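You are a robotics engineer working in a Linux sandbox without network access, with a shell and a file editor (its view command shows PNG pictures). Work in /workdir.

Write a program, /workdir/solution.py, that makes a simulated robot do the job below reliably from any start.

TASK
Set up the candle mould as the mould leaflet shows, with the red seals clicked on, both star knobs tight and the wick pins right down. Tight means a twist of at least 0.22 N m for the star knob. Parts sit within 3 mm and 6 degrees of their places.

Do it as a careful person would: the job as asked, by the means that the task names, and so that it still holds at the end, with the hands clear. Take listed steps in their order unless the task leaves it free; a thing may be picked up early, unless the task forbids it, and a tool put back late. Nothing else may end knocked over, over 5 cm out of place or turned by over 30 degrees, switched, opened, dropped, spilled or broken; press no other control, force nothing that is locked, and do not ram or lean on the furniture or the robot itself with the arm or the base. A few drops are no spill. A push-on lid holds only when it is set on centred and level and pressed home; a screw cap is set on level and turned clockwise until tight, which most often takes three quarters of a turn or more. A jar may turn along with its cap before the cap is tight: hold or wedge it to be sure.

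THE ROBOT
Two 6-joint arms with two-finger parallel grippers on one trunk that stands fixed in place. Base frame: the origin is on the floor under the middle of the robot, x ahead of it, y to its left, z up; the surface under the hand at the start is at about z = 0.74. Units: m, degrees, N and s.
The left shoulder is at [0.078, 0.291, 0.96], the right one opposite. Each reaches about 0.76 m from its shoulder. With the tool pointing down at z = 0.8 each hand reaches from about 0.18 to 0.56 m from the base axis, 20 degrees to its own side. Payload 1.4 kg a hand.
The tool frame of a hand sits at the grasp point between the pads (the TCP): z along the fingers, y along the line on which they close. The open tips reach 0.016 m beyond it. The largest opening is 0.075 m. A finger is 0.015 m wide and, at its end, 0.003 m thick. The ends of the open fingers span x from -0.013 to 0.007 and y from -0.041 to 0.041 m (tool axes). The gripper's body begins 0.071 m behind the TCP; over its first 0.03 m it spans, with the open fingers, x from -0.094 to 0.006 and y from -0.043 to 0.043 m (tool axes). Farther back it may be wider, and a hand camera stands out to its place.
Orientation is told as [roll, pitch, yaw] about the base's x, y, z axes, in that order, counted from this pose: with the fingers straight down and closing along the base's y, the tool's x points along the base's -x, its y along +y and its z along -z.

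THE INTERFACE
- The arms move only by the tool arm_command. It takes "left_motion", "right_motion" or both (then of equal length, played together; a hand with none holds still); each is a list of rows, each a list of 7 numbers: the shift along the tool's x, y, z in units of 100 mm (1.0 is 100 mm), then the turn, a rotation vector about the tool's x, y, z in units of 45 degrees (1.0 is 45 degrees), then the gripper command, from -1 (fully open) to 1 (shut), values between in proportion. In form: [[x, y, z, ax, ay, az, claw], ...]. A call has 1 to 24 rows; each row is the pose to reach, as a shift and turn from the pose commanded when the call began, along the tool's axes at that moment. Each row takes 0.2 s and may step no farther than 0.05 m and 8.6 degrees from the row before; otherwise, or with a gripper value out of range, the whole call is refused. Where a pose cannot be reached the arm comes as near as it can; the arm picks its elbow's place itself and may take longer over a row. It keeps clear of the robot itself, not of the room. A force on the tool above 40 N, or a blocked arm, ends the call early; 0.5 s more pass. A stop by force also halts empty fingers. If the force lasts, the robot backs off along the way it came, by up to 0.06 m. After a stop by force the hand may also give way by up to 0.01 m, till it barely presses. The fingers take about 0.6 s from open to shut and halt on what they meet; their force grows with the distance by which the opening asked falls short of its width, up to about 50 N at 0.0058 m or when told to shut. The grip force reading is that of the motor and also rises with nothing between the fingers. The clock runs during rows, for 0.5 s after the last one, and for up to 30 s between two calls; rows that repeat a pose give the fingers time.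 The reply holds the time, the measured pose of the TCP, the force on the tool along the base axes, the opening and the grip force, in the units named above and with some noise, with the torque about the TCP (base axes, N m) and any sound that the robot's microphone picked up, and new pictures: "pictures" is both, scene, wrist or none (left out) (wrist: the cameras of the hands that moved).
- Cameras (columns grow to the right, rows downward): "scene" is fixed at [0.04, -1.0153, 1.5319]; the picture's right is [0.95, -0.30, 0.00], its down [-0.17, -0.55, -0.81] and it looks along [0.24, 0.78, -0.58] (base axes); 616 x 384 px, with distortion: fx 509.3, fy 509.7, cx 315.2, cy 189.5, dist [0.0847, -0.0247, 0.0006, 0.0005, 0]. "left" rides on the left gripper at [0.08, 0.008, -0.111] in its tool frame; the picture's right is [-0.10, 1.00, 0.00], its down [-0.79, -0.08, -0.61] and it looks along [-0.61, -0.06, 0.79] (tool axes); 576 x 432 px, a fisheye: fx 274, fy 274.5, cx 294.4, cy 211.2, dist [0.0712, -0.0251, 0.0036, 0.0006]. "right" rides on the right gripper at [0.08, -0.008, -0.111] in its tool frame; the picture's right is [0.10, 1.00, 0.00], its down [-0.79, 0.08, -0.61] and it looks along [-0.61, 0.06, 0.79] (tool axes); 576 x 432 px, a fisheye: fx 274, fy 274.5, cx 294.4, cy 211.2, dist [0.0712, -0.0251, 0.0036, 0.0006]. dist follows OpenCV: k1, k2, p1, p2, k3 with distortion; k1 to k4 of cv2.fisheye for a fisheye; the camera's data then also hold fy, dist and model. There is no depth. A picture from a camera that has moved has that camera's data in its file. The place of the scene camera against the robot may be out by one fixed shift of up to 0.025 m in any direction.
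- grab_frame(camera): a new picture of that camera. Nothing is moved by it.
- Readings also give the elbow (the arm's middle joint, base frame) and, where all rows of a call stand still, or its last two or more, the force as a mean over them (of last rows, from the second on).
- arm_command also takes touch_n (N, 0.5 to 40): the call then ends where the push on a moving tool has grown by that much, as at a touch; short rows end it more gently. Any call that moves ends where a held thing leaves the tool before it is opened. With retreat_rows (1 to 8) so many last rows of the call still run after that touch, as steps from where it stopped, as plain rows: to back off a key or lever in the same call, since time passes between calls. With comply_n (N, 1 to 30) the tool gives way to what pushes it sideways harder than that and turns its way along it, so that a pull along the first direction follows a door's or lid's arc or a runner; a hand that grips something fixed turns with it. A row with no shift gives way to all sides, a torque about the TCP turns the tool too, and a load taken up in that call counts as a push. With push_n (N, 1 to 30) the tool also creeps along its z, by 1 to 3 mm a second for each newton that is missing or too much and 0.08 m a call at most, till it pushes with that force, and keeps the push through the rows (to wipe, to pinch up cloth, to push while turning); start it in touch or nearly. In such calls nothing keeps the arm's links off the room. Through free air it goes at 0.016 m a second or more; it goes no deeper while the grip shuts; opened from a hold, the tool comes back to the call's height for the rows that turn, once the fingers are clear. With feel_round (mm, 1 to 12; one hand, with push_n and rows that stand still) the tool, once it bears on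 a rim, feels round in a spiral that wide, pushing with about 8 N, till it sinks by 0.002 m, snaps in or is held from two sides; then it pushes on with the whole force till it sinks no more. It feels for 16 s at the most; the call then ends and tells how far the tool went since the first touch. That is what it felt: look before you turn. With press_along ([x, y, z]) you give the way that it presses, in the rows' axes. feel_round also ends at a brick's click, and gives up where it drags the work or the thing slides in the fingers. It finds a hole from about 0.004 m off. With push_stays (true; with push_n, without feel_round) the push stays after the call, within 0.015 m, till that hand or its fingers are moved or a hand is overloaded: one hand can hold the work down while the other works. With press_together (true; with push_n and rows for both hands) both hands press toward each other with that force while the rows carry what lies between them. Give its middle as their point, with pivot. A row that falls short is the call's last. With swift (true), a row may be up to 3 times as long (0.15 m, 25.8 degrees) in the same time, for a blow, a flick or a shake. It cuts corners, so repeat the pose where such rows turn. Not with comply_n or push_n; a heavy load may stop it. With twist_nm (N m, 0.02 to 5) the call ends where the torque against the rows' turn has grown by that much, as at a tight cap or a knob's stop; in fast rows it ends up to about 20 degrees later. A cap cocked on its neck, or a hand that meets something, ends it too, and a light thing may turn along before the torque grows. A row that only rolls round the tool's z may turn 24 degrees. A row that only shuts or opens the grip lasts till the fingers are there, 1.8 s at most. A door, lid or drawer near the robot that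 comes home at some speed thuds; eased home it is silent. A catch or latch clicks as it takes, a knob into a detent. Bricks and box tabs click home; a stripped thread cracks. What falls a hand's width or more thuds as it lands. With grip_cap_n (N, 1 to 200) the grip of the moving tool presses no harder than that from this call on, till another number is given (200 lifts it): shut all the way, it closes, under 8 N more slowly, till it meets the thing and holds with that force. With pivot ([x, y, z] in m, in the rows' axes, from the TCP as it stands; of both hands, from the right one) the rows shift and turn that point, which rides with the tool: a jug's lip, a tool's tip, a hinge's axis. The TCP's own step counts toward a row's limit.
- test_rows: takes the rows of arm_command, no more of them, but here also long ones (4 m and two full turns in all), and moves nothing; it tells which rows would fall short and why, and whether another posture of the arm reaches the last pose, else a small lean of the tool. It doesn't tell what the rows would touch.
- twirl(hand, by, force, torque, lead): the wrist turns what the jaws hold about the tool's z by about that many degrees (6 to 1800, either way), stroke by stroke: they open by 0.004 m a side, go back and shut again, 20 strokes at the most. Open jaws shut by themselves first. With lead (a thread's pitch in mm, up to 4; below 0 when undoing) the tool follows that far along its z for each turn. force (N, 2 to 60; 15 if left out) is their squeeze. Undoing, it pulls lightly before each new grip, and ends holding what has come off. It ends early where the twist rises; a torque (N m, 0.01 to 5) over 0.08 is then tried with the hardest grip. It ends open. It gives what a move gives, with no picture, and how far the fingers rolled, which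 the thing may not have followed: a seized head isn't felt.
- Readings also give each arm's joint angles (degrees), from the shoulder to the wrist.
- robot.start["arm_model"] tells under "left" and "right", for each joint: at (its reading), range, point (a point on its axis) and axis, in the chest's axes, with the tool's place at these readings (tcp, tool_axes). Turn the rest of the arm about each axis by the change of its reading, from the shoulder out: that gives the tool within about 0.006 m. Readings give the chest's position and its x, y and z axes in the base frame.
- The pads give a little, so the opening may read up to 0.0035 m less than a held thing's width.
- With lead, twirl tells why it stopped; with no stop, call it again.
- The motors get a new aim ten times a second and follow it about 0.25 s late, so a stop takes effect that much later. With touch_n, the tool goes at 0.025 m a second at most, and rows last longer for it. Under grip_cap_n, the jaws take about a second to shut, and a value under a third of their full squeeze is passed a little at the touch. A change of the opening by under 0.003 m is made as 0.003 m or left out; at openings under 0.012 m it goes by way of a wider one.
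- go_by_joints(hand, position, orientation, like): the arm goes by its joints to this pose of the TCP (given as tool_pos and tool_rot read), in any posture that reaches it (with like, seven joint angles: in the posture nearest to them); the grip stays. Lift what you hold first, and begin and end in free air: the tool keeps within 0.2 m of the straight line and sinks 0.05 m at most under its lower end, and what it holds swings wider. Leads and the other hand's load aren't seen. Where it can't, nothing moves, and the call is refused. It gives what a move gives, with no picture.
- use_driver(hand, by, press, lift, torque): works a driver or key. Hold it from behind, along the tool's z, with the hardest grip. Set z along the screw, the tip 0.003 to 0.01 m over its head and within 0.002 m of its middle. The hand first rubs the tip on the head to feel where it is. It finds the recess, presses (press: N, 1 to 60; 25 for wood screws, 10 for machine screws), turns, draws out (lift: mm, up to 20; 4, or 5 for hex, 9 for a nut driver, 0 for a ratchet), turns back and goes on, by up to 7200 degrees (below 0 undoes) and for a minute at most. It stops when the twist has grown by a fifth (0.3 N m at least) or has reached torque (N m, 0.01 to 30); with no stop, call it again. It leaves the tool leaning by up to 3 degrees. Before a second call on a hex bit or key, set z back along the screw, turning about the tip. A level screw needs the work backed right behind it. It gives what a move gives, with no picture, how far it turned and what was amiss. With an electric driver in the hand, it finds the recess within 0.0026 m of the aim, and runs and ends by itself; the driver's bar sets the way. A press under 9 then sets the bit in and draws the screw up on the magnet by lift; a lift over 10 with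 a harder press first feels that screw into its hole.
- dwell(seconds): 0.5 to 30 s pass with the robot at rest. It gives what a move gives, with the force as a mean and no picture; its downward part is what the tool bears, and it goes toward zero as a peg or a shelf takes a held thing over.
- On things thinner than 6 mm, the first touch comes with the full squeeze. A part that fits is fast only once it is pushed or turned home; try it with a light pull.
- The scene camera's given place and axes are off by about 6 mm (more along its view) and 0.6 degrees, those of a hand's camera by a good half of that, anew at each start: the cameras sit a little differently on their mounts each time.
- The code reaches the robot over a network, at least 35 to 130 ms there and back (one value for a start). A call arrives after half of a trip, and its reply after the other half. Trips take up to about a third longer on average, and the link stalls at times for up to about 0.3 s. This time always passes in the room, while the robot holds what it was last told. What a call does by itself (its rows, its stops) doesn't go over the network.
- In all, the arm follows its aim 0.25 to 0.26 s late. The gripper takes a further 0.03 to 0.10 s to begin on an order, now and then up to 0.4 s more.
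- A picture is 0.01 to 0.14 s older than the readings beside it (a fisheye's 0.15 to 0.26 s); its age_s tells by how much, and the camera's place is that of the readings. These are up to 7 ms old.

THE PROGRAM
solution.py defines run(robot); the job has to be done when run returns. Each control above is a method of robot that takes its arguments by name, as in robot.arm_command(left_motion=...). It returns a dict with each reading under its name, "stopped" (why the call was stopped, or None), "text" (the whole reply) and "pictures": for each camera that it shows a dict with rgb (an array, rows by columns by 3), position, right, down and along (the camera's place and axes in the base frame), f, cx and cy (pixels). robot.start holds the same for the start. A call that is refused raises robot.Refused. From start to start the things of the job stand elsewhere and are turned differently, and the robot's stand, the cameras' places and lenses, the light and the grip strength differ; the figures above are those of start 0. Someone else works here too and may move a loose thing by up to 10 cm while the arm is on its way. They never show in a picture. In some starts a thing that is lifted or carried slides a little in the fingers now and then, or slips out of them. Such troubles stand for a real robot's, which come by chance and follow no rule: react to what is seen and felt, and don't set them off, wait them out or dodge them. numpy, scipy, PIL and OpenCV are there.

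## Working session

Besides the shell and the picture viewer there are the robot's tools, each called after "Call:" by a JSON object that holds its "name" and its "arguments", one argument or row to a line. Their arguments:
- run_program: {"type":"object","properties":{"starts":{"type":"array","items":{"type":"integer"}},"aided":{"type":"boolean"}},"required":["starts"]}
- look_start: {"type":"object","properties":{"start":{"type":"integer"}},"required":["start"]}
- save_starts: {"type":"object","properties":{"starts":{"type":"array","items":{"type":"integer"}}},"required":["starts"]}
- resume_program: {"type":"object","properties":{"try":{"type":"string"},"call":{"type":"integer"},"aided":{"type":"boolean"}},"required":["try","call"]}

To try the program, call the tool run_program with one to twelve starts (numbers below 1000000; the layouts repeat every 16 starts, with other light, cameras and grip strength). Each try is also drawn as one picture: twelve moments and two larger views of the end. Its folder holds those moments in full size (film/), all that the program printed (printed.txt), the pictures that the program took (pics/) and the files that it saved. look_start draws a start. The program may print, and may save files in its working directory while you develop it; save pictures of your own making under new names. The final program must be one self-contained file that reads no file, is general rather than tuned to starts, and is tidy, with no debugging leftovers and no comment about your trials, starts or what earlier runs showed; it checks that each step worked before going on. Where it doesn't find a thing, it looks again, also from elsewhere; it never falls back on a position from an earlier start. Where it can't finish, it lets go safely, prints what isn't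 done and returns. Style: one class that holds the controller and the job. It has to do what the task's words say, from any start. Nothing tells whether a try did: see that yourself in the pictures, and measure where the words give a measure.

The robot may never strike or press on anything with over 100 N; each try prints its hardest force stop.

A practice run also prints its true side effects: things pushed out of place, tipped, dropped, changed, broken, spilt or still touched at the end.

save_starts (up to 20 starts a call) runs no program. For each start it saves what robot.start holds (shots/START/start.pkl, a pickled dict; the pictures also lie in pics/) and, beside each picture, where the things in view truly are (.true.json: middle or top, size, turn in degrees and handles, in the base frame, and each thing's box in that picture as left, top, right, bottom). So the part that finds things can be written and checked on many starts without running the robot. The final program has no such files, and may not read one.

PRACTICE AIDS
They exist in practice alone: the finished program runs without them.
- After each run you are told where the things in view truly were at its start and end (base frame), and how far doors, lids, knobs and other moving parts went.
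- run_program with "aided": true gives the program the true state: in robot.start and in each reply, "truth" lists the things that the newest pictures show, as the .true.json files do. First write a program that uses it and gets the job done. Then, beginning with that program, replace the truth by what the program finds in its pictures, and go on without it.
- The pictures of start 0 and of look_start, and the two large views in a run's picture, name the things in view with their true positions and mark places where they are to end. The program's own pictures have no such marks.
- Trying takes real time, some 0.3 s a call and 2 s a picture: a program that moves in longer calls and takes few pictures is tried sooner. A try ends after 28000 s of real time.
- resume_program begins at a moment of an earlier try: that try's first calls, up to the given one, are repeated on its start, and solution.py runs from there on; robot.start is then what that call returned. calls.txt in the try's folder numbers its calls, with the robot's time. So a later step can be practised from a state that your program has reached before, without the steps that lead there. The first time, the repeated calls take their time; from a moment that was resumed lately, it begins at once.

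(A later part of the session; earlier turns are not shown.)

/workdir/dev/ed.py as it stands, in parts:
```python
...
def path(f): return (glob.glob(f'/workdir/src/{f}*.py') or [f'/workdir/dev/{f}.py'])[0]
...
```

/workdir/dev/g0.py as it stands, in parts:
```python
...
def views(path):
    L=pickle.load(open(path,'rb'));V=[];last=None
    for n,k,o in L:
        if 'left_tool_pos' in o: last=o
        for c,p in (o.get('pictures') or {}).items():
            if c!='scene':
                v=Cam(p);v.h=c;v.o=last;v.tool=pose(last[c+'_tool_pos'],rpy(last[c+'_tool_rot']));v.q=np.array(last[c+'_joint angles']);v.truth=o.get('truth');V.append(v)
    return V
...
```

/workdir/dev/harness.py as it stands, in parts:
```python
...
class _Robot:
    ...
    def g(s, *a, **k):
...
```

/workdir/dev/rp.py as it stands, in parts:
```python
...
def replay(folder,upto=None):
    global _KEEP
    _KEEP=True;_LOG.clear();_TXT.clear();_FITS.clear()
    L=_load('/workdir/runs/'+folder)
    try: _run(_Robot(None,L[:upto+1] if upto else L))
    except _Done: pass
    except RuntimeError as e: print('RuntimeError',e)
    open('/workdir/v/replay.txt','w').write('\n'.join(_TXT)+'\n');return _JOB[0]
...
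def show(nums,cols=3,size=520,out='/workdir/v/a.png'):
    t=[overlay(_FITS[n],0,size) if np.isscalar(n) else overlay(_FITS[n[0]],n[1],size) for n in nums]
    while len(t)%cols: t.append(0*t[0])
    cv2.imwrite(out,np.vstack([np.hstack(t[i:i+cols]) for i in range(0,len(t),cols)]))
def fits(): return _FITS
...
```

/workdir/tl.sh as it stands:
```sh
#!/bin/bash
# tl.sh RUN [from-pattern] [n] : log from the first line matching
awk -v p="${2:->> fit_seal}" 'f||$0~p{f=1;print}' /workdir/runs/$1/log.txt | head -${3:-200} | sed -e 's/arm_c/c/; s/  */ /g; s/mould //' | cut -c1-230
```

```bash
cd /workdir && ./tl.sh 010_start0 ">> fit_seal" 260 | grep -v "true seal\|true tube" | cut -c1-170
```

```text
>> fit_seal left
#64 148s l c5 {'touch_n': 5} [3.2 33.5 39.6] [-135 3 -1] load[0.4 30.9 19.7][0.7 0.4 -135.2] F [-3 2 1] [0.02 -0.06 -0.02] w42.2 22N stopped in row 5 (left hand): the for
#65 151s l c12 {'push_n': 27, 'press_along': [-0.05, 0.01, 1.0]} [4.1 36.9 26.0] [-135 5 -1] load[1.8 34.9 5.9][3.1 2.0 -134.7] F [-4 -1 26] [-0.18 0.10 0.03] w42.2 21N h
>> release left
#66 152s l c1 [5.1 35.8 29.2] [-135 5 -1] load[2.9 33.7 9.1][3.2 1.5 -134.8] F [-2 -3 17] [-0.19 -0.09 -0.02] w42.2 22N 
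#67 153s l c1 [5.1 35.5 30.1] [-135 5 -1] load[2.7 33.2 10.1][2.6 1.3 -134.6] F [-3 0 10] [0.01 -0.10 0.01] w42.2 21N 
#68 154s l c1 [5.3 35.3 30.9] [-135 4 -1] load[2.8 33.0 10.9][2.3 1.1 -134.5] F [-3 4 5] [0.04 -0.09 0.01] w42.2 22N 
#69 155s l c2 [3.3 36.7 30.2] [-135 4 -2] F [0 -2 8] [-0.16 -0.13 -0.01] w60.2 0N 
#70 156s l c3 [2.6 34.7 51.7] [-135 2 -2] F [-1 1 -0] [0.00 -0.03 0.01] w60.2 0N 
>> check left seal
#71 157s l c3P [2.7 34.7 51.9] [-135 2 -2] F [-1 1 0] [0.00 -0.02 0.01] w60.2 0N 
 fit base v[71] s0.92/258 b0.2 [0.7 0.8 0.2][-0.1 0.1 0.2] d [0.7 0.8 0.2] [-0.1 0.1 0.2]
 fit seal v[71] s0.90/89 b-0.3 [0.3 30.3 13.9][-1.2 0.5 -135.0] d [0.3 0.3 0.9] [-0.0 1.0 0.0]
>> plan seal
 plan right cost 23 tilt 0 from [-59 151] to [0 -30]
>> take
#72 165s l c24 [-77.2 491.0 281.6] [-12 -8 6] F [2 1 1] [0.04 -0.03 0.00] w60.2 0N 
#73 168s l c11 [-231.0 536.1 274.6] [50 -12 1] F [-1 -0 -1] [0.03 0.00 -0.05] w60.2 0N 
#74 169s r c2 [-233.1 -379.7 276.4] [-52 -11 -0] F [1 -1 0] [0.02 0.03 -0.02] w60.2 0N 
#75 175s r c24 [19.7 -28.1 230.9] [45 -10 -3] F [-0 0 1] [-0.01 0.02 0.01] w60.2 0N 
#76 177s r c8 [-58.9 149.9 173.3] [75 -9 -4] F [-2 -2 -1] [0.02 -0.02 0.01] w60.2 0N 
#77 178s r c3P [-58.9 149.9 173.3] [75 -9 -4] F [-1 -3 -0] [0.03 -0.01 -0.01] w60.2 0N 
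 fit seal v[77] s1.00/89 b-0.0 [-57.8 150.5 -0.1][0.0 0.0 75.0] d [0.9 -0.1 -0.1] [0.0 0.1 -0.0]
#78 180s r c8 [-58.9 146.3 46.3] [75 1 0] F [1 3 -1] [-0.02 0.02 0.07] w60.2 0N 
#79 182s r c3P [-59.0 146.3 46.3] [75 1 0] F [2 3 -0] [0.01 0.03 0.00] w60.2 0N 
 fit seal v[79] s0.94/89 b-0.4 [-56.9 152.4 0.4][-0.0 -0.0 75.0] d [0.9 1.9 0.4] [-0.0 -0.1 -0.0]
#80 182s r c1 [-55.3 151.6 48.9] [75 -0 -0] F [-3 -3 0] [0.06 -0.01 0.04] w60.2 0N 
#81 184s r c5 {'touch_n': 12} [-57.7 147.5 25.5] [75 0 0] F [-1 -1 -0] [0.00 -0.02 -0.02] w60.2 0N 
#82 185s r c3 [-57.3 149.8 19.8] [75 0 -0] F [3 3 -1] [0.00 0.04 0.04] w60.2 0N 
#83 187s r c2 {'grip_cap_n': 20} [-56.4 150.8 21.4] [75 -1 -0] F [-3 -3 1] [0.02 0.01 0.04] w39.4 18N 
#84 189s r c4 [-56.0 149.6 38.7] [75 -0 -0] load[-56.5 151.1 17.3][-0.0 0.2 75.0] F [3 4 -2] [-0.02 0.01 -0.02] w39.4 18N 
#85 190s r c3P [-56.4 149.1 38.5] [75 -0 -0] load[-56.9 150.6 17.0][-0.0 0.4 75.0] F [2 3 -1] [-0.02 -0.03 0.02] w39.4 18N 
 fit seal v[85] s0.70/61 b-0.3 [-55.6 153.3 18.6][1.4 -1.5 75.0] d [1.3 2.7 1.6] [2.1 -0.6 0.0]
>> bring right
#86 195s r c22 [3.7 -31.7 47.8] [135 1 -0] load[0.9 -29.3 27.9][0.4 -0.2 134.8] F [0 0 1] [-0.01 0.00 0.02] w40.6 24N 
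>> line_up right
#87 196s r c3P [3.2 -31.2 46.2] [135 1 -0] load[0.4 -28.7 26.2][0.2 -0.2 134.9] F [-2 -1 -0] [0.00 0.00 0.01] w42.2 22N 
 fit seal v[87] s0.91/74 b-0.7 [1.0 -28.9 27.1][-0.5 -0.3 134.9] d [0.6 -0.2 0.9] [-0.2 -0.5 -0.0]
 fit base v[87] s0.90/251 b0.6 [2.5 1.6 1.4][-0.0 -0.0 0.0] d [2.5 1.6 1.4] [-0.0 -0.0 0.0]
#88 197s r c1 [2.2 -32.4 44.9] [135 2 -0] load[0.1 -30.2 25.9][-0.6 -0.4 134.8] F [-2 -2 2] [0.03 0.01 0.01] w42.2 22N 
#89 198s r c3P [2.3 -32.4 44.8] [135 2 -0] load[0.2 -30.2 25.8][-0.6 -0.4 134.8] F [-1 -2 -0] [0.02 0.00 -0.02] w42.2 22N 
 fit seal v[89] s0.92/74 b-0.6 [0.5 -30.4 26.4][-1.4 -0.3 134.8] d [0.3 -0.2 0.6] [-0.3 -0.5 -0.0]
 fit base v[89] s0.90/253 b0.6 [-0.0 -1.0 0.7][-0.2 0.2 -0.1] d [-0.0 -1.0 0.7] [-0.2 0.2 -0.1]
#90 200s r c1 [2.7 -32.7 44.4] [135 1 0] load[0.5 -30.6 26.0][0.1 -0.2 135.0] F [-2 -1 1] [-0.01 -0.05 -0.05] w42.2 22N 
#91 201s r c3P [2.7 -32.4 44.5] [135 1 0] load[0.5 -30.3 26.1][0.1 -0.2 135.0] F [-2 -1 1] [0.03 0.05 0.02] w42.2 22N 
 fit seal v[91] s0.91/74 b-0.5 [0.7 -30.4 26.3][-0.3 -0.1 135.0] d [0.2 -0.1 0.2] [-0.2 -0.3 -0.0]
 fit base v[91] s0.90/253 b0.7 [0.0 -0.7 0.6][-0.0 0.2 -0.1] d [0.0 -0.7 0.6] [-0.0 0.2 -0.1]
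#92 202s r c1 [2.2 -32.2 42.9] [135 0 0] load[0.1 -30.3 24.7][-0.1 0.1 135.0] F [-1 -1 1] [-0.03 -0.05 -0.01] w42.2 22N 
#93 203s r c3P [2.2 -32.3 42.9] [135 0 0] load[0.1 -30.4 24.7][-0.1 0.1 135.0] F [0 0 0] [-0.05 0.02 0.02] w42.2 22N 
 fit seal v[93] s0.92/74 b-0.5 [0.3 -30.5 24.9][-0.8 0.3 135.0] d [0.2 -0.1 0.2] [-0.4 -0.4 0.0]
 fit base v[93] s0.90/252 b0.7 [0.2 -0.5 0.7][-0.0 0.3 -0.1] d [0.2 -0.5 0.7] [-0.0 0.3 -0.1]
#94 204s r c1 [0.7 -31.4 42.4] [135 -0 0] load[-1.3 -29.5 24.4][-0.0 0.2 135.0] F [-2 -2 1] [-0.01 -0.01 0.03] w42.2 22N 
#95 205s r c3P [0.8 -31.4 42.4] [135 -0 0] load[-1.2 -29.5 24.4][-0.1 0.3 135.0] F [-2 -1 0] [0.00 -0.02 0.02] w42.2 22N 
 fit seal v[95] s0.92/73 b-0.4 [-1.1 -29.6 24.6][-0.4 0.2 135.0] d [0.1 -0.1 0.1] [-0.0 -0.2 0.0]
 fit base v[95] s0.90/252 b0.7 [0.3 -0.6 0.5][-0.1 0.3 -0.1] d [0.3 -0.6 0.5] [-0.1 0.3 -0.1]
#96 206s r c1 [1.7 -32.0 42.5] [135 -0 0] load[-0.3 -30.1 24.7][-0.0 0.0 134.8] F [-0 -1 0] [0.00 -0.02 -0.04] w42.2 22N 
>> fit_seal right
#97 208s r c5 {'touch_n': 5} [2.4 -32.7 32.4] [135 -0 1] load[0.4 -30.8 14.6][-0.0 0.3 134.7] F [-1 -0 1] [-0.01 -0.02 -0.02] w42.2 22N stopped in row 5 (right hand): the
#98 211s r c12 {'push_n': 27, 'press_along': [0.01, -0.01, 1.0]} [1.8 -33.6 25.6] [135 0 1] load[-0.2 -32.0 7.8][-0.4 1.2 134.7] F [-5 1 27] [0.32 -0.18 0.09] w42.6 19N h
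>> release right
#99 212s r c1 [2.3 -33.3 28.2] [135 0 1] load[0.3 -31.6 10.4][-0.4 0.8 134.6] F [-2 3 11] [0.01 -0.13 -0.02] w42.6 19N 
#100 212s r c1 [2.8 -33.2 28.9] [135 -0 1] load[0.8 -31.4 11.1][-0.2 0.6 134.5] F [-1 2 7] [-0.01 -0.12 -0.04] w42.6 20N 
#101 214s r c2 [-1.7 -36.8 29.9] [134 -0 2] F [-1 1 7] [0.08 -0.10 -0.01] w59.5 0N 
#102 215s r c2 [-1.0 -37.0 44.6] [135 -1 2] F [1 -0 -1] [-0.01 -0.03 -0.01] w59.5 0N 
>> check right seal
#103 216s r c3P [-0.9 -36.9 44.8] [135 -1 2] F [1 0 -0] [-0.03 -0.02 -0.03] w59.5 0N 
 fit base v[103] s0.93/255 b0.7 [0.7 -0.5 0.9][0.1 0.1 -0.1] d [0.7 -0.5 0.9] [0.1 0.1 -0.1]
 fit seal v[103] s0.87/89 b-0.6 [-0.3 -30.4 12.9][0.7 0.1 135.0] d [-0.3 -0.4 -0.1] [0.1 0.5 -0.0]
>> install tube
>> plan tube
 plan right cost 4 tilt 0 from [106 -31] to [0 -30]
>> take
#104 218s r c2 [0.1 -36.0 47.0] [135 -1 2] F [-2 -1 1] [0.00 -0.02 0.00] w67.5 0N 
#105 224s r c24 [32.4 -31.7 174.7] [-11 -1 1] F [3 2 2] [0.03 0.05 -0.02] w67.5 0N 
#106 227s r c10 [105.1 -26.3 172.8] [-77 1 3] F [-4 -2 -1] [0.02 -0.05 -0.01] w67.5 0N 
#107 228s r c3P [104.0 -27.0 171.3] [-77 1 3] F [1 -0 1] [0.01 -0.02 0.02] w67.5 0N 
 fit tube v[107] s0.89/193 b0.1 [108.9 -31.8 -0.9][-0.0 0.0 -77.7] d [2.6 -0.7 -0.9] [0.0 0.0 0.3]
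#108 229s r c4 [105.9 -28.0 106.5] [-78 0 -1] F [5 2 -0] [0.02 0.01 0.00] w67.5 0N 
#109 230s r c3P [105.7 -28.2 106.0] [-78 0 -1] F [4 1 1] [0.04 -0.01 -0.01] w67.5 0N 
 fit tube v[109] s0.66/193 b-0.1 [108.8 -31.0 -0.2][0.2 -0.0 -77.7] d [-0.1 0.8 -0.2] [0.1 -0.1 0.0]
#110 231s r c1 [107.9 -28.0 107.1] [-78 0 0] F [-3 -1 -2] [0.03 0.01 -0.01] w67.5 0N 
#111 233s r c6 {'touch_n': 12} [109.9 -27.5 83.3] [-78 0 0] F [-0 -0 1] [0.00 0.02 -0.02] w67.5 0N 
#112 234s r c5 [106.7 -28.2 73.5] [-78 0 -0] F [3 1 0] [0.02 -0.01 -0.02] w67.5 0N 
#113 236s r c2 {'grip_cap_n': 40} [108.1 -28.2 74.6] [-78 0 0] F [4 1 3] [-0.08 0.10 0.00] w49.0 40N 
#114 237s r c4 [108.2 -29.3 91.6] [-78 0 -0] load[108.6 -32.1 17.0][-0.2 0.1 -77.8] F [-1 -0 -2] [0.04 -0.03 0.05] w49.0 40N 
#115 238s r c3P [108.2 -29.3 91.7] [-78 0 -0] load[108.8 -32.1 17.0][-0.1 0.1 -77.8] F [-2 -0 -2] [0.04 0.02 -0.01] w49.0 40N 
 fit tube v[115] s0.59/168 b-0.2 [109.7 -34.4 18.2][-1.2 -2.1 -77.8] d [0.9 -2.3 1.1] [-2.1 -0.9 0.0]
>> bring right
#116 244s r c23 [-2.5 -30.4 114.7] [30 2 -1] load[-0.1 -29.5 41.0][-0.1 -0.1 30.0] F [-1 1 0] [0.01 0.04 -0.06] w49.0 40N 
>> line_up right
#117 245s r c3P [-2.8 -30.6 114.4] [30 2 -1] load[-0.5 -29.7 40.7][-0.2 -0.0 30.0] F [-0 -0 -0] [0.03 0.01 0.01] w49.0 39N 
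 fit tube v[117] s0.80/168 b0.1 [-2.3 -31.0 39.2][-0.8 1.5 30.0] d [-1.7 -1.3 -1.6] [-1.0 1.3 -0.0]
 fit base v[117] s0.95/310 b0.2 [-0.2 1.4 -0.9][-0.1 -0.1 0.2] d [-0.2 1.4 -0.9] [-0.1 -0.1 0.2]
#118 246s r c1 [-2.7 -31.8 112.8] [30 1 -0] load[-1.2 -31.4 37.5][-0.4 0.5 30.0] F [2 1 -1] [-0.03 0.00 -0.03] w49.0 39N 
#119 247s r c3P [-2.8 -31.9 112.8] [30 1 -0] load[-1.3 -31.5 37.6][-0.4 0.5 30.0] F [2 1 -2] [0.01 0.03 -0.01] w49.0 40N 
 fit tube v[119] s0.80/168 b-0.0 [-1.3 -31.5 37.3][-0.4 0.7 30.0] d [-0.0 -0.0 -0.2] [-0.1 0.1 -0.0]
 fit base v[119] s0.94/313 b0.2 [-0.2 1.9 0.3][0.1 -0.2 0.2] d [-0.2 1.9 0.3] [0.1 -0.2 0.2]
#120 248s r c1 [-2.3 -32.1 113.2] [30 1 -0] load[-0.3 -31.3 37.8][-0.3 0.3 30.2] F [0 -0 -2] [0.01 -0.03 -0.03] w49.0 39N 
#121 250s r c3P [-2.2 -32.1 113.3] [30 1 -0] load[-0.1 -31.3 37.9][-0.3 0.2 30.2] F [0 0 -2] [-0.04 -0.02 0.02] w49.0 39N 
 fit tube v[121] s0.79/168 b-0.1 [-0.1 -31.3 37.8][-0.3 0.2 30.2] d [-0.0 0.0 -0.0] [-0.0 0.0 -0.0]
 fit base v[121] s0.95/313 b0.2 [-0.2 1.5 0.3][0.1 -0.1 0.2] d [-0.2 1.5 0.3] [0.1 -0.1 0.2]
#122 251s r c1 [-2.1 -31.5 114.0] [30 1 -0] load[-0.1 -30.4 38.6][-0.1 0.2 30.1] F [1 0 -2] [-0.05 0.04 0.02] w49.0 39N 
#123 252s r c3P [-2.0 -31.5 114.0] [30 1 -0] load[0.1 -30.5 38.6][-0.2 0.1 30.1] F [2 1 -1] [-0.03 0.00 0.01] w49.0 40N 
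 fit tube v[123] s0.80/168 b-0.1 [0.1 -30.6 38.6][-0.2 0.2 30.1] d [-0.0 -0.0 0.0] [-0.0 0.0 0.0]
 fit base v[123] s0.94/304 b0.2 [0.0 1.2 0.2][0.1 -0.1 0.1] d [0.0 1.2 0.2] [0.1 -0.1 0.1]
>> fit_tube right
#124 255s r c10 {'touch_n': 6} [-1.7 -30.9 88.5] [30 0 -0] load[0.6 -29.7 13.1][-0.0 -0.0 30.2] F [-1 -1 1] [0.00 -0.01 -0.04] w49.0 39N 
#125 257s r c6 {'push_n': 10, 'press_along': [-0.01, 0.0, 1.0]} [-2.3 -31.1 87.3] [30 1 -0] load[-0.3 -30.0 11.9][0.0 0.2 30.2] F [3 1 11] [0.18 0.00 0.01] w49.0 39N 
>> release right
#126 258s r c1 [-1.8 -31.3 87.8] [30 1 -0] load[0.3 -30.1 12.4][0.0 0.1 30.2] F [-0 -1 5] [0.10 -0.02 0.00] w49.0 39N 
#127 259s r c2 [-0.8 -30.7 87.4] [30 0 -0] F [-1 -0 1] [-0.06 0.02 0.02] w67.8 0N 
#128 260s r c4 [1.3 -29.9 116.0] [30 0 -0] F [-1 -1 -0] [-0.02 -0.01 -0.03] w67.8 0N 
>> check right tube
#129 262s r c3P [1.4 -29.9 116.1] [30 0 -0] F [0 -0 -2] [-0.01 -0.02 0.00] w67.8 0N 
 fit base v[129] s0.96/285 b0.3 [-0.1 -0.3 0.3][0.0 -0.0 -0.1] d [-0.1 -0.3 0.3] [0.0 -0.0 -0.1]
 fit tube v[129] s0.78/193 b-0.1 [0.5 -29.6 13.5][0.1 -0.0 30.0] d [0.5 0.4 0.5] [0.1 0.0 0.0]
>> plan tube
 plan left cost 29 tilt 25 from [104 63] to [0 30]
>> take
#130 268s r c24 [-233.1 -384.7 277.6] [-51 -11 1] F [1 -1 0] [-0.03 0.01 -0.01] w67.8 0N 
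#131 269s r c1 [-233.4 -384.6 277.6] [-51 -12 0] F [-0 -0 1] [0.02 -0.02 0.04] w67.8 0N 
#132 270s l c2 [-231.1 536.2 274.6] [50 -12 1] F [-0 -0 -0] [-0.01 -0.03 0.00] w68.2 0N 
#133 276s l c24 [115.1 135.7 193.0] [-41 -24 -0] F [3 -2 1] [0.01 -0.01 0.01] w68.2 0N 
#134 277s l c4 [94.2 68.9 163.0] [-50 -23 -1] F [2 -2 0] [0.03 0.04 0.00] w68.2 0N 
#135 278s l c3P [95.9 67.8 167.7] [-50 -24 -0] F [1 -1 -1] [0.01 -0.01 0.03] w68.2 0N 
 fit tube v[135] s0.12/193 b0.1 [104.2 63.6 0.6][-0.1 0.1 -50.0] d [0.3 0.9 0.6] [-0.1 0.1 -0.0]
>> seek left tube
#136 280s l c5 [46.7 106.4 198.1] [-34 -16 -0] F [4 -3 1] [0.02 0.02 -0.05] w68.2 0N 
#137 281s l c3P [45.7 107.0 196.8] [-34 -15 -0] F [4 -2 0] [-0.01 -0.01 -0.02] w68.2 0N 
#138 284s l c10 [56.2 110.8 201.1] [-89 -9 12] F [4 -2 1] [0.01 0.03 0.03] w68.2 0N 
#139 285s l c3P [56.2 110.8 201.1] [-89 -9 12] F [3 -1 0] [-0.03 0.01 0.02] w68.2 0N 
 fit tube v[137, 139] s0.93/386 b0.2 [104.3 61.4 1.8][0.1 -0.2 -83.3] d [0.3 1.4 1.8] [-0.1 -0.2 6.7]
 fit tube v[137, 139] s0.09/171 b-0.0 [-260.3 44.2 -0.1][0.0 0.0 -90.0] d [1.7 -1.8 -0.1] [0.0 0.0 0.0]
 fit tube v[137, 139] s0.16/200 b0.0 [-32.0 -176.9 0.3][-0.0 -0.0 -90.1] d [-2.0 1.1 0.3] [-0.0 -0.0 -0.1]
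!! take the tube has been moved
>> plan tube
 plan left cost 29 tilt 25 from [104 61] to [0 30]
>> take
#140 287s l c2 [56.1 110.8 201.2] [-89 -9 12] F [2 -2 0] [-0.03 -0.01 0.01] w68.2 0N 
#141 289s l c7 [99.8 66.3 172.7] [-55 -28 2] F [0 -0 0] [0.00 0.01 -0.06] w68.2 0N 
#142 290s l c3P [100.2 66.1 173.6] [-55 -28 2] F [-1 0 -0] [0.02 -0.02 -0.03] w68.2 0N 
 fit tube v[142] s0.94/193 b0.1 [106.9 61.2 -0.8][-0.1 -0.1 -53.0] d [2.6 -0.1 -0.8] [-0.1 -0.1 0.3]
#143 291s l c4 [100.7 67.0 107.4] [-53 -25 -0] F [4 -2 -1] [0.02 0.01 0.02] w68.2 0N 
#144 292s l c3P [100.7 67.0 107.2] [-53 -25 -0] F [4 -3 0] [0.02 0.02 -0.04] w68.2 0N 
 fit tube v[144] s0.63/193 b-0.0 [106.9 61.8 0.4][-0.0 -0.1 -53.0] d [0.0 0.5 0.4] [-0.0 -0.1 -0.0]
#145 293s l c1 [102.8 66.2 108.8] [-53 -25 0] F [3 -2 0] [0.02 -0.01 -0.03] w68.2 0N 
#146 295s l c6 {'touch_n': 12} [103.9 64.9 83.9] [-53 -25 0] F [1 -1 0] [0.02 0.02 0.00] w68.2 0N 
#147 297s l c5 [103.6 66.0 76.7] [-53 -25 0] F [-1 0 0] [0.05 0.00 0.03] w68.2 0N 
#148 298s l c2 {'grip_cap_n': 40} [102.8 66.5 74.3] [-53 -25 -0] F [2 -1 2] [0.06 -0.03 0.02] w49.0 40N 
#149 300s l c4 [101.1 67.9 91.4] [-53 -25 -0] load[104.9 63.5 17.0][0.1 0.3 -52.9] F [0 -0 -2] [-0.03 0.00 0.02] w49.0 40N 
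#150 301s l c3P [101.2 67.8 91.5] [-53 -25 -0] load[105.0 63.4 17.1][0.1 0.3 -52.9] F [0 -0 -2] [-0.01 -0.05 0.03] w49.0 40N 
 fit tube v[150] s0.63/164 b0.1 [104.4 63.1 17.3][-0.4 -0.7 -52.9] d [-0.7 -0.2 0.2] [-0.8 -0.7 0.0]
>> bring left
#151 304s l c13 [-1.6 35.9 117.2] [-60 -24 -0] load[0.4 31.4 43.0][-0.3 -0.0 -60.1] F [-2 2 -1] [0.00 0.04 0.01] w49.0 40N 
>> line_up left
#152 305s l c3P [-2.1 35.7 116.5] [-60 -24 -0] load[-0.0 31.2 42.2][-0.2 -0.1 -60.1] F [1 0 -1] [-0.02 0.03 -0.01] w49.0 40N 
 fit tube v[152] s0.63/164 b0.2 [-0.3 31.6 42.4][-0.3 0.1 -60.0] d [-0.3 0.4 0.1] [0.0 0.2 0.0]
 fit base v[152] s0.84/206 b0.3 [0.6 1.0 0.5][-0.0 -0.2 0.1] d [0.6 1.0 0.5] [-0.0 -0.2 0.1]
#153 306s l c1 [-2.1 35.2 115.5] [-60 -24 -0] load[-0.6 31.2 41.4][-0.4 0.2 -60.2] F [-0 -0 -0] [0.00 0.00 -0.01] w49.0 39N 
#154 308s l c3P [-2.2 35.3 115.4] [-60 -24 -0] load[-0.7 31.3 41.3][-0.4 0.2 -60.2] F [1 -1 -0] [0.02 0.01 0.01] w49.0 40N 
 fit tube v[154] s0.65/164 b0.2 [-0.7 31.3 41.3][-0.4 0.2 -60.2] d [-0.0 -0.0 0.0] [-0.1 -0.0 0.0]
 fit base v[154] s0.81/207 b0.3 [0.7 1.2 0.5][-0.0 -0.2 0.1] d [0.7 1.2 0.5] [-0.0 -0.2 0.1]
#155 309s l c1 [-1.0 33.1 114.0] [-60 -24 0] load[1.2 29.1 40.0][-0.1 -0.3 -60.0] F [-2 3 -1] [-0.01 -0.02 -0.05] w49.0 40N 
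#156 310s l c3P [-0.9 32.9 114.3] [-60 -24 0] load[1.3 28.7 40.3][-0.2 -0.4 -60.0] F [-1 1 -1] [0.01 0.00 0.03] w49.0 39N 
 fit tube v[156] s0.63/164 b0.3 [1.2 28.9 40.4][-0.2 -0.3 -60.0] d [-0.1 0.2 0.1] [-0.0 0.1 0.0]
 fit base v[156] s0.80/205 b0.3 [-0.5 -0.1 0.6][-0.0 -0.1 0.1] d [-0.5 -0.1 0.6] [-0.0 -0.1 0.1]
#157 311s l c1 [-3.0 33.8 111.6] [-60 -24 0] load[-1.1 30.2 37.6][0.0 -0.0 -60.1] F [1 -1 -1] [0.01 0.03 -0.01] w49.0 40N 
#158 312s l c3P [-3.1 33.8 111.5] [-60 -24 0] load[-1.2 30.2 37.5][0.0 -0.0 -60.1] F [1 -0 -1] [0.00 0.03 0.00] w49.0 40N 
 fit tube v[158] s0.68/164 b0.3 [-1.1 30.2 37.4][0.1 -0.0 -60.1] d [0.1 -0.1 -0.1] [0.1 -0.1 -0.0]
 fit base v[158] s0.78/209 b0.2 [-0.8 -0.8 0.7][-0.0 -0.1 0.0] d [-0.8 -0.8 0.7] [-0.0 -0.1 0.0]
#159 314s l c1 [-1.6 33.7 112.4] [-60 -24 0] load[0.6 29.9 38.3][0.1 -0.2 -60.1] F [-2 0 -1] [0.04 0.00 -0.03] w49.0 40N 
#160 315s l c3P [-1.6 33.6 112.5] [-60 -24 0] load[0.6 29.8 38.4][0.1 -0.2 -60.1] F [-1 1 -2] [0.00 -0.02 -0.01] w49.0 40N 
 fit tube v[160] s0.63/164 b0.2 [0.6 29.7 38.4][-0.0 -0.2 -60.0] d [-0.1 -0.1 0.0] [-0.1 0.1 0.0]
 fit base v[160] s0.78/207 b0.3 [-0.7 -0.5 0.6][0.0 -0.1 0.1] d [-0.7 -0.5 0.6] [0.0 -0.1 0.1]
>> fit_tube left
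#161 318s l c10 {'touch_n': 6} [-1.6 32.9 86.5] [-60 -24 0] load[0.6 29.0 12.5][-0.1 -0.3 -60.1] F [-1 1 5] [-0.03 0.03 -0.03] w49.0 40N 
#162 320s l c6 {'push_n': 10, 'press_along': [0.41, -0.0, 0.91]} [-1.8 33.0 85.7] [-60 -24 0] load[0.2 29.0 11.7][-0.1 -0.1 -60.1] F [-1 2 10] [-0.03 0.04 -0.02] w49.0 39
>> release left
#163 320s l c1 [-1.6 33.1 86.2] [-60 -24 0] load[0.6 29.2 12.2][-0.1 -0.3 -60.1] F [-2 0 8] [-0.06 0.03 0.01] w49.0 39N 
#164 321s l c1 [-1.8 32.9 86.5] [-60 -24 0] load[0.4 28.9 12.5][-0.1 -0.3 -60.1] F [-3 3 3] [-0.05 0.01 -0.01] w49.0 40N 
```

```bash
cd /workdir && ./tl.sh 010_start0 ">> install pouring" 130 | cut -c1-175; grep -n "heard" runs/010_start0/log.txt | sed 's/ .*heard/ heard/'
```

```text
>> install pouring plate
>> plan pouring plate
 plan right cost 9 tilt 5 from [-165 141] to [0 0]
>> take
#168 331s l c24 [-127.0 509.9 277.3] [27 -15 -0] F [2 1 2] [-0.01 -0.01 0.00] w68.2 0N 
#169 333s l c7 [-232.1 533.6 280.9] [50 -12 0] F [-0 1 1] [-0.02 -0.03 -0.04] w68.2 0N 
#170 334s r c2 [-233.1 -384.2 277.5] [-52 -11 1] F [-0 1 -0] [0.04 0.00 0.01] w74.9 0N 
#171 340s r c24 [-43.4 -79.5 228.1] [51 -7 -1] F [-3 -1 -1] [0.00 0.00 0.00] w74.9 0N 
#172 342s r c12 [-164.7 136.7 169.8] [100 -5 -0] F [-2 -3 -0] [0.01 0.00 -0.02] w74.9 0N 
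#173 344s r c3P [-164.7 136.8 169.9] [100 -5 -0] F [-1 -2 -1] [-0.03 -0.01 -0.02] w74.9 0N 
 fit pouring plate v[173] s0.96/333 b0.0 [-166.3 140.8 0.1][0.0 -0.0 10.8] d [-1.7 -0.1 0.1] [0.0 -0.0 0.1]
#174 346s r c9 [-163.3 136.6 35.6] [101 -5 -0] F [-0 0 1] [0.00 0.03 -0.03] w74.9 0N 
#175 347s r c3P [-163.6 136.5 35.3] [101 -5 -0] F [-1 -0 0] [0.00 0.00 0.00] w74.9 0N 
 fit pouring plate v[175] s0.93/337 b0.2 [-165.3 140.1 -0.8][0.2 -0.0 10.6] d [1.0 -0.6 -0.8] [0.2 -0.0 -0.1]
#176 348s r c1 [-163.6 136.4 35.3] [101 -5 -0] F [-0 -0 -0] [-0.01 -0.03 -0.04] w74.9 0N 
#177 349s r c3 {'touch_n': 12} [-164.7 136.2 23.5] [101 -5 -0] F [-1 0 0] [-0.03 0.05 0.00] w74.9 0N 
#178 350s r c3 [-164.6 137.0 18.3] [101 -5 0] F [-2 -2 1] [0.02 -0.01 0.06] w74.9 0N 
#179 352s r c2 {'grip_cap_n': 60} [-164.5 137.5 18.8] [101 -5 0] F [-0 1 2] [-0.08 0.07 0.04] w57.6 50N 
#180 354s r c5 [-165.6 135.7 44.3] [101 -5 0] load[-166.4 138.4 25.5][0.0 -0.0 10.6] F [2 2 -2] [0.04 -0.04 0.00] w57.6 50N 
 true pouring plate [-166 139 32] -79.0 0 foot 24
#181 355s r c3P [-165.6 135.7 44.3] [101 -5 0] load[-166.4 138.4 25.5][0.0 -0.0 10.6] F [0 1 -2] [-0.02 -0.03 0.02] w57.6 50N 
 true pouring plate [-166 139 32] -79.0 0 foot 24
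 fit pouring plate v[181] s0.87/306 b0.3 [-166.2 138.8 25.1][0.2 -0.4 10.7] d [0.2 0.4 -0.3] [0.3 -0.4 0.0]
>> bring right
#182 359s r c16 [2.3 -3.2 161.8] [90 -5 0] load[2.2 -0.2 142.6][-0.2 -0.0 -0.0] F [1 0 -1] [-0.03 -0.03 0.02] w57.6 50N 
 true pouring plate [2 -1 150] -90.0 1 foot 142
>> line_up right
#183 360s r c3P [2.2 -3.3 161.6] [90 -5 0] load[2.1 -0.3 142.4][-0.2 -0.0 -0.1] F [1 0 -1] [-0.02 0.00 -0.02] w57.6 50N 
 true pouring plate [2 -1 150] -90.0 1 foot 142
 fit pouring plate v[183] s0.89/306 b0.4 [2.0 -0.3 142.4][-0.2 0.3 -0.1] d [-0.1 0.0 0.0] [0.1 0.3 0.0]
 fit base v[183] s0.00/0 b0.0 [0.0 0.0 0.0][0.0 0.0 0.0] d [0.0 0.0 0.0] [0.0 0.0 0.0]
#184 361s r c1 [0.4 -2.8 155.7] [90 -5 1] load[0.1 0.1 136.6][-0.3 0.5 0.1] F [1 2 -1] [-0.01 0.00 0.00] w57.6 51N 
 true pouring plate [1 -1 144] -90.0 1 foot 135
#185 362s r c3P [0.2 -2.7 155.7] [90 -5 1] load[-0.1 0.2 136.6][-0.3 0.4 0.1] F [2 2 -0] [-0.03 -0.01 0.01] w57.6 51N 
 true pouring plate [1 -1 144] -90.0 1 foot 135
 fit pouring plate v[185] s0.88/306 b0.3 [-0.1 0.3 136.4][-0.2 0.6 0.1] d [-0.0 0.1 -0.1] [0.0 0.1 -0.0]
 fit base v[185] s0.00/0 b0.0 [0.0 0.0 0.0][0.0 0.0 0.0] d [0.0 0.0 0.0] [0.0 0.0 0.0]
#186 363s r c1 [-1.2 -2.5 156.3] [90 -5 0] load[-1.4 0.5 137.0][-0.1 0.4 0.1] F [3 2 -1] [-0.07 0.03 0.00] w57.6 50N 
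 true pouring plate [-1 -1 144] -90.0 1 foot 135
#187 364s r c3P [-1.3 -2.5 156.3] [90 -5 0] load[-1.5 0.5 137.0][-0.1 0.4 0.1] F [3 1 -1] [-0.04 0.02 -0.01] w57.6 50N 
 true pouring plate [-1 -1 144] -90.0 1 foot 135
 fit pouring plate v[187] s0.86/306 b0.3 [-1.5 0.5 137.0][-0.1 0.3 0.2] d [0.0 0.0 0.0] [0.0 -0.1 0.0]
 fit base v[187] s0.00/0 b0.0 [0.0 0.0 0.0][0.0 0.0 0.0] d [0.0 0.0 0.0] [0.0 0.0 0.0]
#188 365s r c1 [-0.5 -3.3 156.8] [90 -5 0] load[-0.6 -0.2 137.5][-0.0 0.2 0.2] F [0 0 -3] [-0.01 0.00 0.03] w57.6 50N 
 true pouring plate [0 -1 145] -90.0 1 foot 136
#189 366s r c3P [-0.4 -3.2 156.8] [90 -5 0] load[-0.5 -0.1 137.6][-0.0 0.1 0.1] F [1 -0 -3] [0.01 -0.01 -0.04] w57.6 50N 
 true pouring plate [0 -1 145] -90.0 1 foot 136
 fit pouring plate v[189] s0.87/306 b0.3 [-0.5 -0.2 137.6][-0.0 0.1 0.1] d [0.0 -0.0 0.0] [-0.0 -0.1 -0.0]
 fit base v[189] s0.00/0 b0.0 [0.0 0.0 0.0][0.0 0.0 0.0] d [0.0 0.0 0.0] [0.0 0.0 0.0]
>> fit_plate right
#190 370s r c17 {'touch_n': 6} [-0.1 -2.0 113.0] [90 -5 -0] load[-0.1 1.2 93.8][0.2 -0.3 0.2] F [-0 0 1] [-0.02 0.04 -0.02] w57.6 50N stopped in row 17 (right hand): the force
 true pouring plate [1 0 102] -90.0 0 foot 94
#191 372s r c6 {'push_n': 6, 'press_along': [0.09, 0.0, 1.0]} [-0.2 -1.9 112.5] [90 -5 -0] load[-0.2 1.3 93.3][0.2 -0.3 0.2] F [-2 -2 2] [0.05 0.02 -0.02] w57.6 50N 
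 true pouring plate [1 0 102] -90.0 0 foot 94
>> release right
#192 373s r c2 [-0.4 -2.5 111.8] [90 -5 -0] F [-1 -1 1] [-0.02 0.05 -0.01] w74.6 0N 
#193 374s r c2 [-0.1 -3.7 127.7] [90 -5 0] F [1 0 -1] [0.01 0.01 0.00] w74.6 0N 
>> check right pouring plate
#194 375s r c3P [0.0 -3.7 127.7] [90 -5 -0] F [-0 0 -1] [0.01 -0.01 -0.03] w74.6 0N 
 fit base v[194] s0.96/28 b0.0 [0.3 -0.1 0.0][0.0 -0.0 -0.0] d [0.3 -0.1 0.0] [0.0 -0.0 -0.0]
 fit pouring plate v[194] s0.89/315 b0.4 [0.6 -0.1 94.4][0.3 0.1 -0.0] d [0.6 -0.1 0.9] [0.3 0.1 -0.0]
>> install star knob
>> plan star knob
 plan right cost 21 tilt 0 from [-28 -301] to [0 -93]
>> take
#195 379s r c2 [0.4 -3.4 128.4] [90 -5 -0] F [-0 -1 -0] [0.02 -0.02 0.02] w47.7 0N 
#196 383s r c17 [-31.1 -299.9 169.4] [6 0 0] F [2 -1 0] [0.01 -0.02 -0.02] w47.7 0N 
#197 384s r c3P [-31.2 -299.8 169.4] [6 0 0] F [1 0 0] [0.06 -0.01 0.02] w47.7 0N 
 fit star knob v[197] s0.80/109 b0.2 [-27.6 -301.1 -1.2][-0.0 -0.0 5.8] d [0.4 -0.3 -1.2] [-0.0 -0.0 0.5]
#198 386s r c8 [-28.7 -300.7 46.8] [6 -0 0] F [0 0 2] [0.03 0.03 -0.01] w47.7 0N 
#199 387s r c3P [-28.8 -300.6 46.8] [6 -0 0] F [0 1 1] [-0.03 0.03 0.00] w47.7 0N 
 fit star knob v[199] s0.85/110 b-0.2 [-27.2 -300.9 -2.9][0.0 0.0 5.8] d [0.4 0.2 -2.9] [0.0 0.0 -0.0]
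#200 388s r c1 [-30.3 -300.3 45.3] [6 0 0] F [1 -1 0] [0.05 0.02 -0.03] w47.7 0N 
#201 390s r c4 {'touch_n': 12} [-29.9 -301.5 27.1] [6 -0 -0] F [-0 -0 1] [0.00 -0.01 -0.04] w47.7 0N 
#202 391s r c3 [-31.4 -300.9 21.0] [6 -0 -0] F [1 0 1] [0.06 0.01 0.00] w47.7 0N 
#203 392s r c2 {'grip_cap_n': 40} [-31.0 -301.6 20.8] [6 -0 -0] F [0 0 0] [-0.02 -0.02 0.03] w33.0 37N 
#204 394s r c4 [-31.3 -300.7 38.3] [6 0 -0] load[-27.6 -299.9 17.6][-0.0 0.1 5.9] F [1 1 -1] [0.00 -0.03 -0.02] w33.0 37N 
 true star knob [-29 -301 27] -54.0 0 foot 17
#205 395s r c3P [-31.2 -300.8 38.3] [6 0 -0] load[-27.5 -300.0 17.6][-0.0 0.1 5.9] F [1 0 -1] [0.02 -0.02 -0.02] w33.0 38N 
 true star knob [-29 -301 27] -54.0 0 foot 17
 fit star knob v[205] s0.84/111 b-0.4 [-27.0 -300.2 14.4][0.0 0.1 5.7] d [0.4 -0.1 -3.2] [0.1 -0.0 -0.3]
>> bring right
#206 400s r c24 [3.3 -148.6 178.1] [96 0 0] load[2.6 -144.4 154.2][0.1 0.2 95.8] F [-2 -1 -0] [-0.03 0.00 -0.01] w33.0 37N 
 true star knob [3 -147 167] 36.0 0 foot 157
#207 402s r c6 [0.6 -94.8 163.0] [120 0 -0] load[-1.5 -91.1 139.1][-0.1 -0.2 119.6] F [0 -0 1] [0.00 0.02 0.00] w33.0 37N 
 true star knob [0 -94 152] 60.0 0 foot 142
>> line_up right
#208 403s r c3P [0.6 -94.8 162.9] [120 0 -0] load[-1.6 -91.1 139.0][-0.1 -0.2 119.7] F [0 -1 0] [0.02 0.03 -0.01] w33.0 37N 
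 true star knob [0 -94 152] 60.0 0 foot 142
 fit star knob v[208] s0.92/112 b-0.4 [-1.7 -90.9 138.7][0.3 -0.2 119.7] d [-0.1 0.2 -0.3] [0.2 0.2 0.0]
 fit base v[208] s0.96/158 b0.4 [-0.3 0.1 0.1][-0.1 0.2 0.1] d [-0.3 0.1 0.1] [-0.1 0.2 0.1]
#209 404s r c1 [2.1 -96.0 161.8] [120 0 -0] load[-0.2 -92.1 137.5][0.2 -0.2 119.8] F [-1 -1 0] [0.04 0.03 -0.02] w33.0 38N 
 true star knob [1 -93 151] 60.0 0 foot 141
#210 406s r c3P [2.2 -96.0 161.8] [120 0 -0] load[-0.1 -92.1 137.5][0.2 -0.2 119.8] F [-3 -1 -1] [-0.04 0.03 -0.01] w33.0 37N 
 true star knob [1 -93 151] 60.0 0 foot 141
 fit star knob v[210] s0.94/113 b-0.5 [-0.2 -92.0 137.4][0.2 -0.2 119.8] d [-0.1 0.1 -0.1] [0.0 0.0 0.1]
 fit base v[210] s0.94/162 b0.2 [0.4 -1.1 -0.4][-0.0 0.2 -0.1] d [0.4 -1.1 -0.4] [-0.0 0.2 -0.1]
#211 407s r c1 [2.5 -96.0 163.1] [120 0 -0] load[0.1 -92.0 138.7][0.2 -0.2 120.0] F [-1 -0 -0] [0.05 -0.01 -0.01] w33.0 37N 
 true star knob [2 -94 152] 60.0 0 foot 142
#212 408s r c3P [2.6 -96.0 163.2] [120 0 -0] load[0.2 -92.0 138.8][0.2 -0.2 120.0] F [-2 -0 -0] [-0.01 -0.02 0.00] w33.0 37N 
 true star knob [2 -94 152] 60.0 0 foot 142
 fit star knob v[212] s0.93/112 b-0.5 [0.2 -92.0 138.8][0.1 -0.3 120.0] d [-0.0 0.0 -0.0] [0.0 -0.1 -0.1]
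 fit base v[212] s0.94/161 b0.1 [0.4 -1.4 -0.7][-0.0 0.2 -0.2] d [0.4 -1.4 -0.7] [-0.0 0.2 -0.2]
#213 409s r c1 [3.0 -96.5 163.4] [120 0 -0] load[0.5 -92.6 139.0][0.2 -0.0 120.1] F [-2 -0 -1] [0.01 -0.02 -0.01] w33.0 37N 
 true star knob [2 -95 152] 60.0 0 foot 142
#214 410s r c3P [3.0 -96.5 163.5] [120 0 -0] load[0.7 -92.6 139.1][0.1 -0.1 120.1] F [-3 -0 0] [0.05 -0.03 0.02] w33.0 37N 
 true star knob [2 -95 152] 60.0 0 foot 142
 fit star knob v[214] s0.92/113 b-0.5 [0.7 -92.6 139.1][0.1 -0.2 120.1] d [0.1 -0.0 0.1] [0.1 -0.1 0.0]
 fit base v[214] s0.95/160 b0.1 [0.6 -1.4 -0.7][0.0 0.1 -0.1] d [0.6 -1.4 -0.7] [0.0 0.1 -0.1]
#215 412s r c1 [3.2 -97.6 163.3] [120 0 -0] load[0.9 -93.7 138.9][0.1 -0.1 119.8] F [-1 0 1] [0.02 0.04 0.01] w33.0 38N 
 true star knob [3 -96 152] 60.0 0 foot 142
#216 413s r c3P [3.3 -97.6 163.3] [120 0 -0] load[0.9 -93.7 139.0][0.2 -0.0 119.8] F [-1 0 0] [0.02 -0.03 -0.05] w33.0 37N 
 true star knob [3 -96 152] 60.0 0 foot 142
 fit star knob v[216] s0.93/112 b-0.5 [0.9 -93.7 139.0][0.3 0.0 119.8] d [-0.0 -0.0 0.0] [0.0 0.1 -0.0]
 fit base v[216] s0.96/170 b0.1 [0.5 -1.5 -0.8][0.1 -0.0 -0.2] d [0.5 -1.5 -0.8] [0.1 -0.0 -0.2]
#217 414s r c1 [1.2 -97.6 161.1] [120 0 0] load[-1.4 -94.0 136.7][0.3 0.7 120.2] F [3 1 -0] [0.01 0.01 -0.04] w33.0 37N 
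 true star knob [0 -98 149] 60.0 1 foot 138
>> fit_knob right
#218 416s r c15 {'touch_n': 5} [1.7 -99.0 155.3] [120 1 0] load[-0.7 -95.3 131.0][0.0 0.4 120.0] F [-1 -0 -0] [0.01 -0.04 -0.03] w33.0 37N stopped in row 5 (right hand): the f
 true star knob [1 -98 144] 60.0 1 foot 133
#219 417s r c3P [1.7 -99.0 155.3] [120 1 0] load[-0.7 -95.3 131.0][0.0 0.4 120.0] F [-2 -1 -0] [0.01 -0.03 -0.01] w33.0 37N 
 true star knob [1 -98 144] 60.0 1 foot 133
Traceback (most recent call last):
 File "solution.py", line 1186, in run
 try: _run(_Robot(robot, _load('/workdir/runs/' + REPLAY[0])[:REPLAY[1] + 1] if REPLAY else ()))
 ~~~~^^^^^^^^^^^^^^^^^^^^^^^^^^^^^^^^^^^^^^^^^^^^^^^^^^^^^^^^^^^^^^^^^^^^^^^^^^^^^^^^^^^^^^
 File "solution.py", line 1105, in run
 CandleMould(robot).run()
 ~~~~~~~~~~~~~~~~~~~~~~^^
 File "solution.py", line 1099, in run
159:#65 heard: snap
245:#98 heard: snap
```

```bash
cd /workdir && python3 - <<'E'
import sys;sys.path.insert(0,'dev')
from rp import *
replay('010_start0',218)
F=fits();g=lambda n,nm:[i for i,f in enumerate(F) if f.views[0].n==n and len(f.views)==1 and nm in f.shape.name][0]
show([g(199,'knob'),g(205,'knob'),g(216,'knob'),g(216,'base'),g(189,'plate'),g(135,'tube')],3,480)
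E
```

```text
(no output)
```

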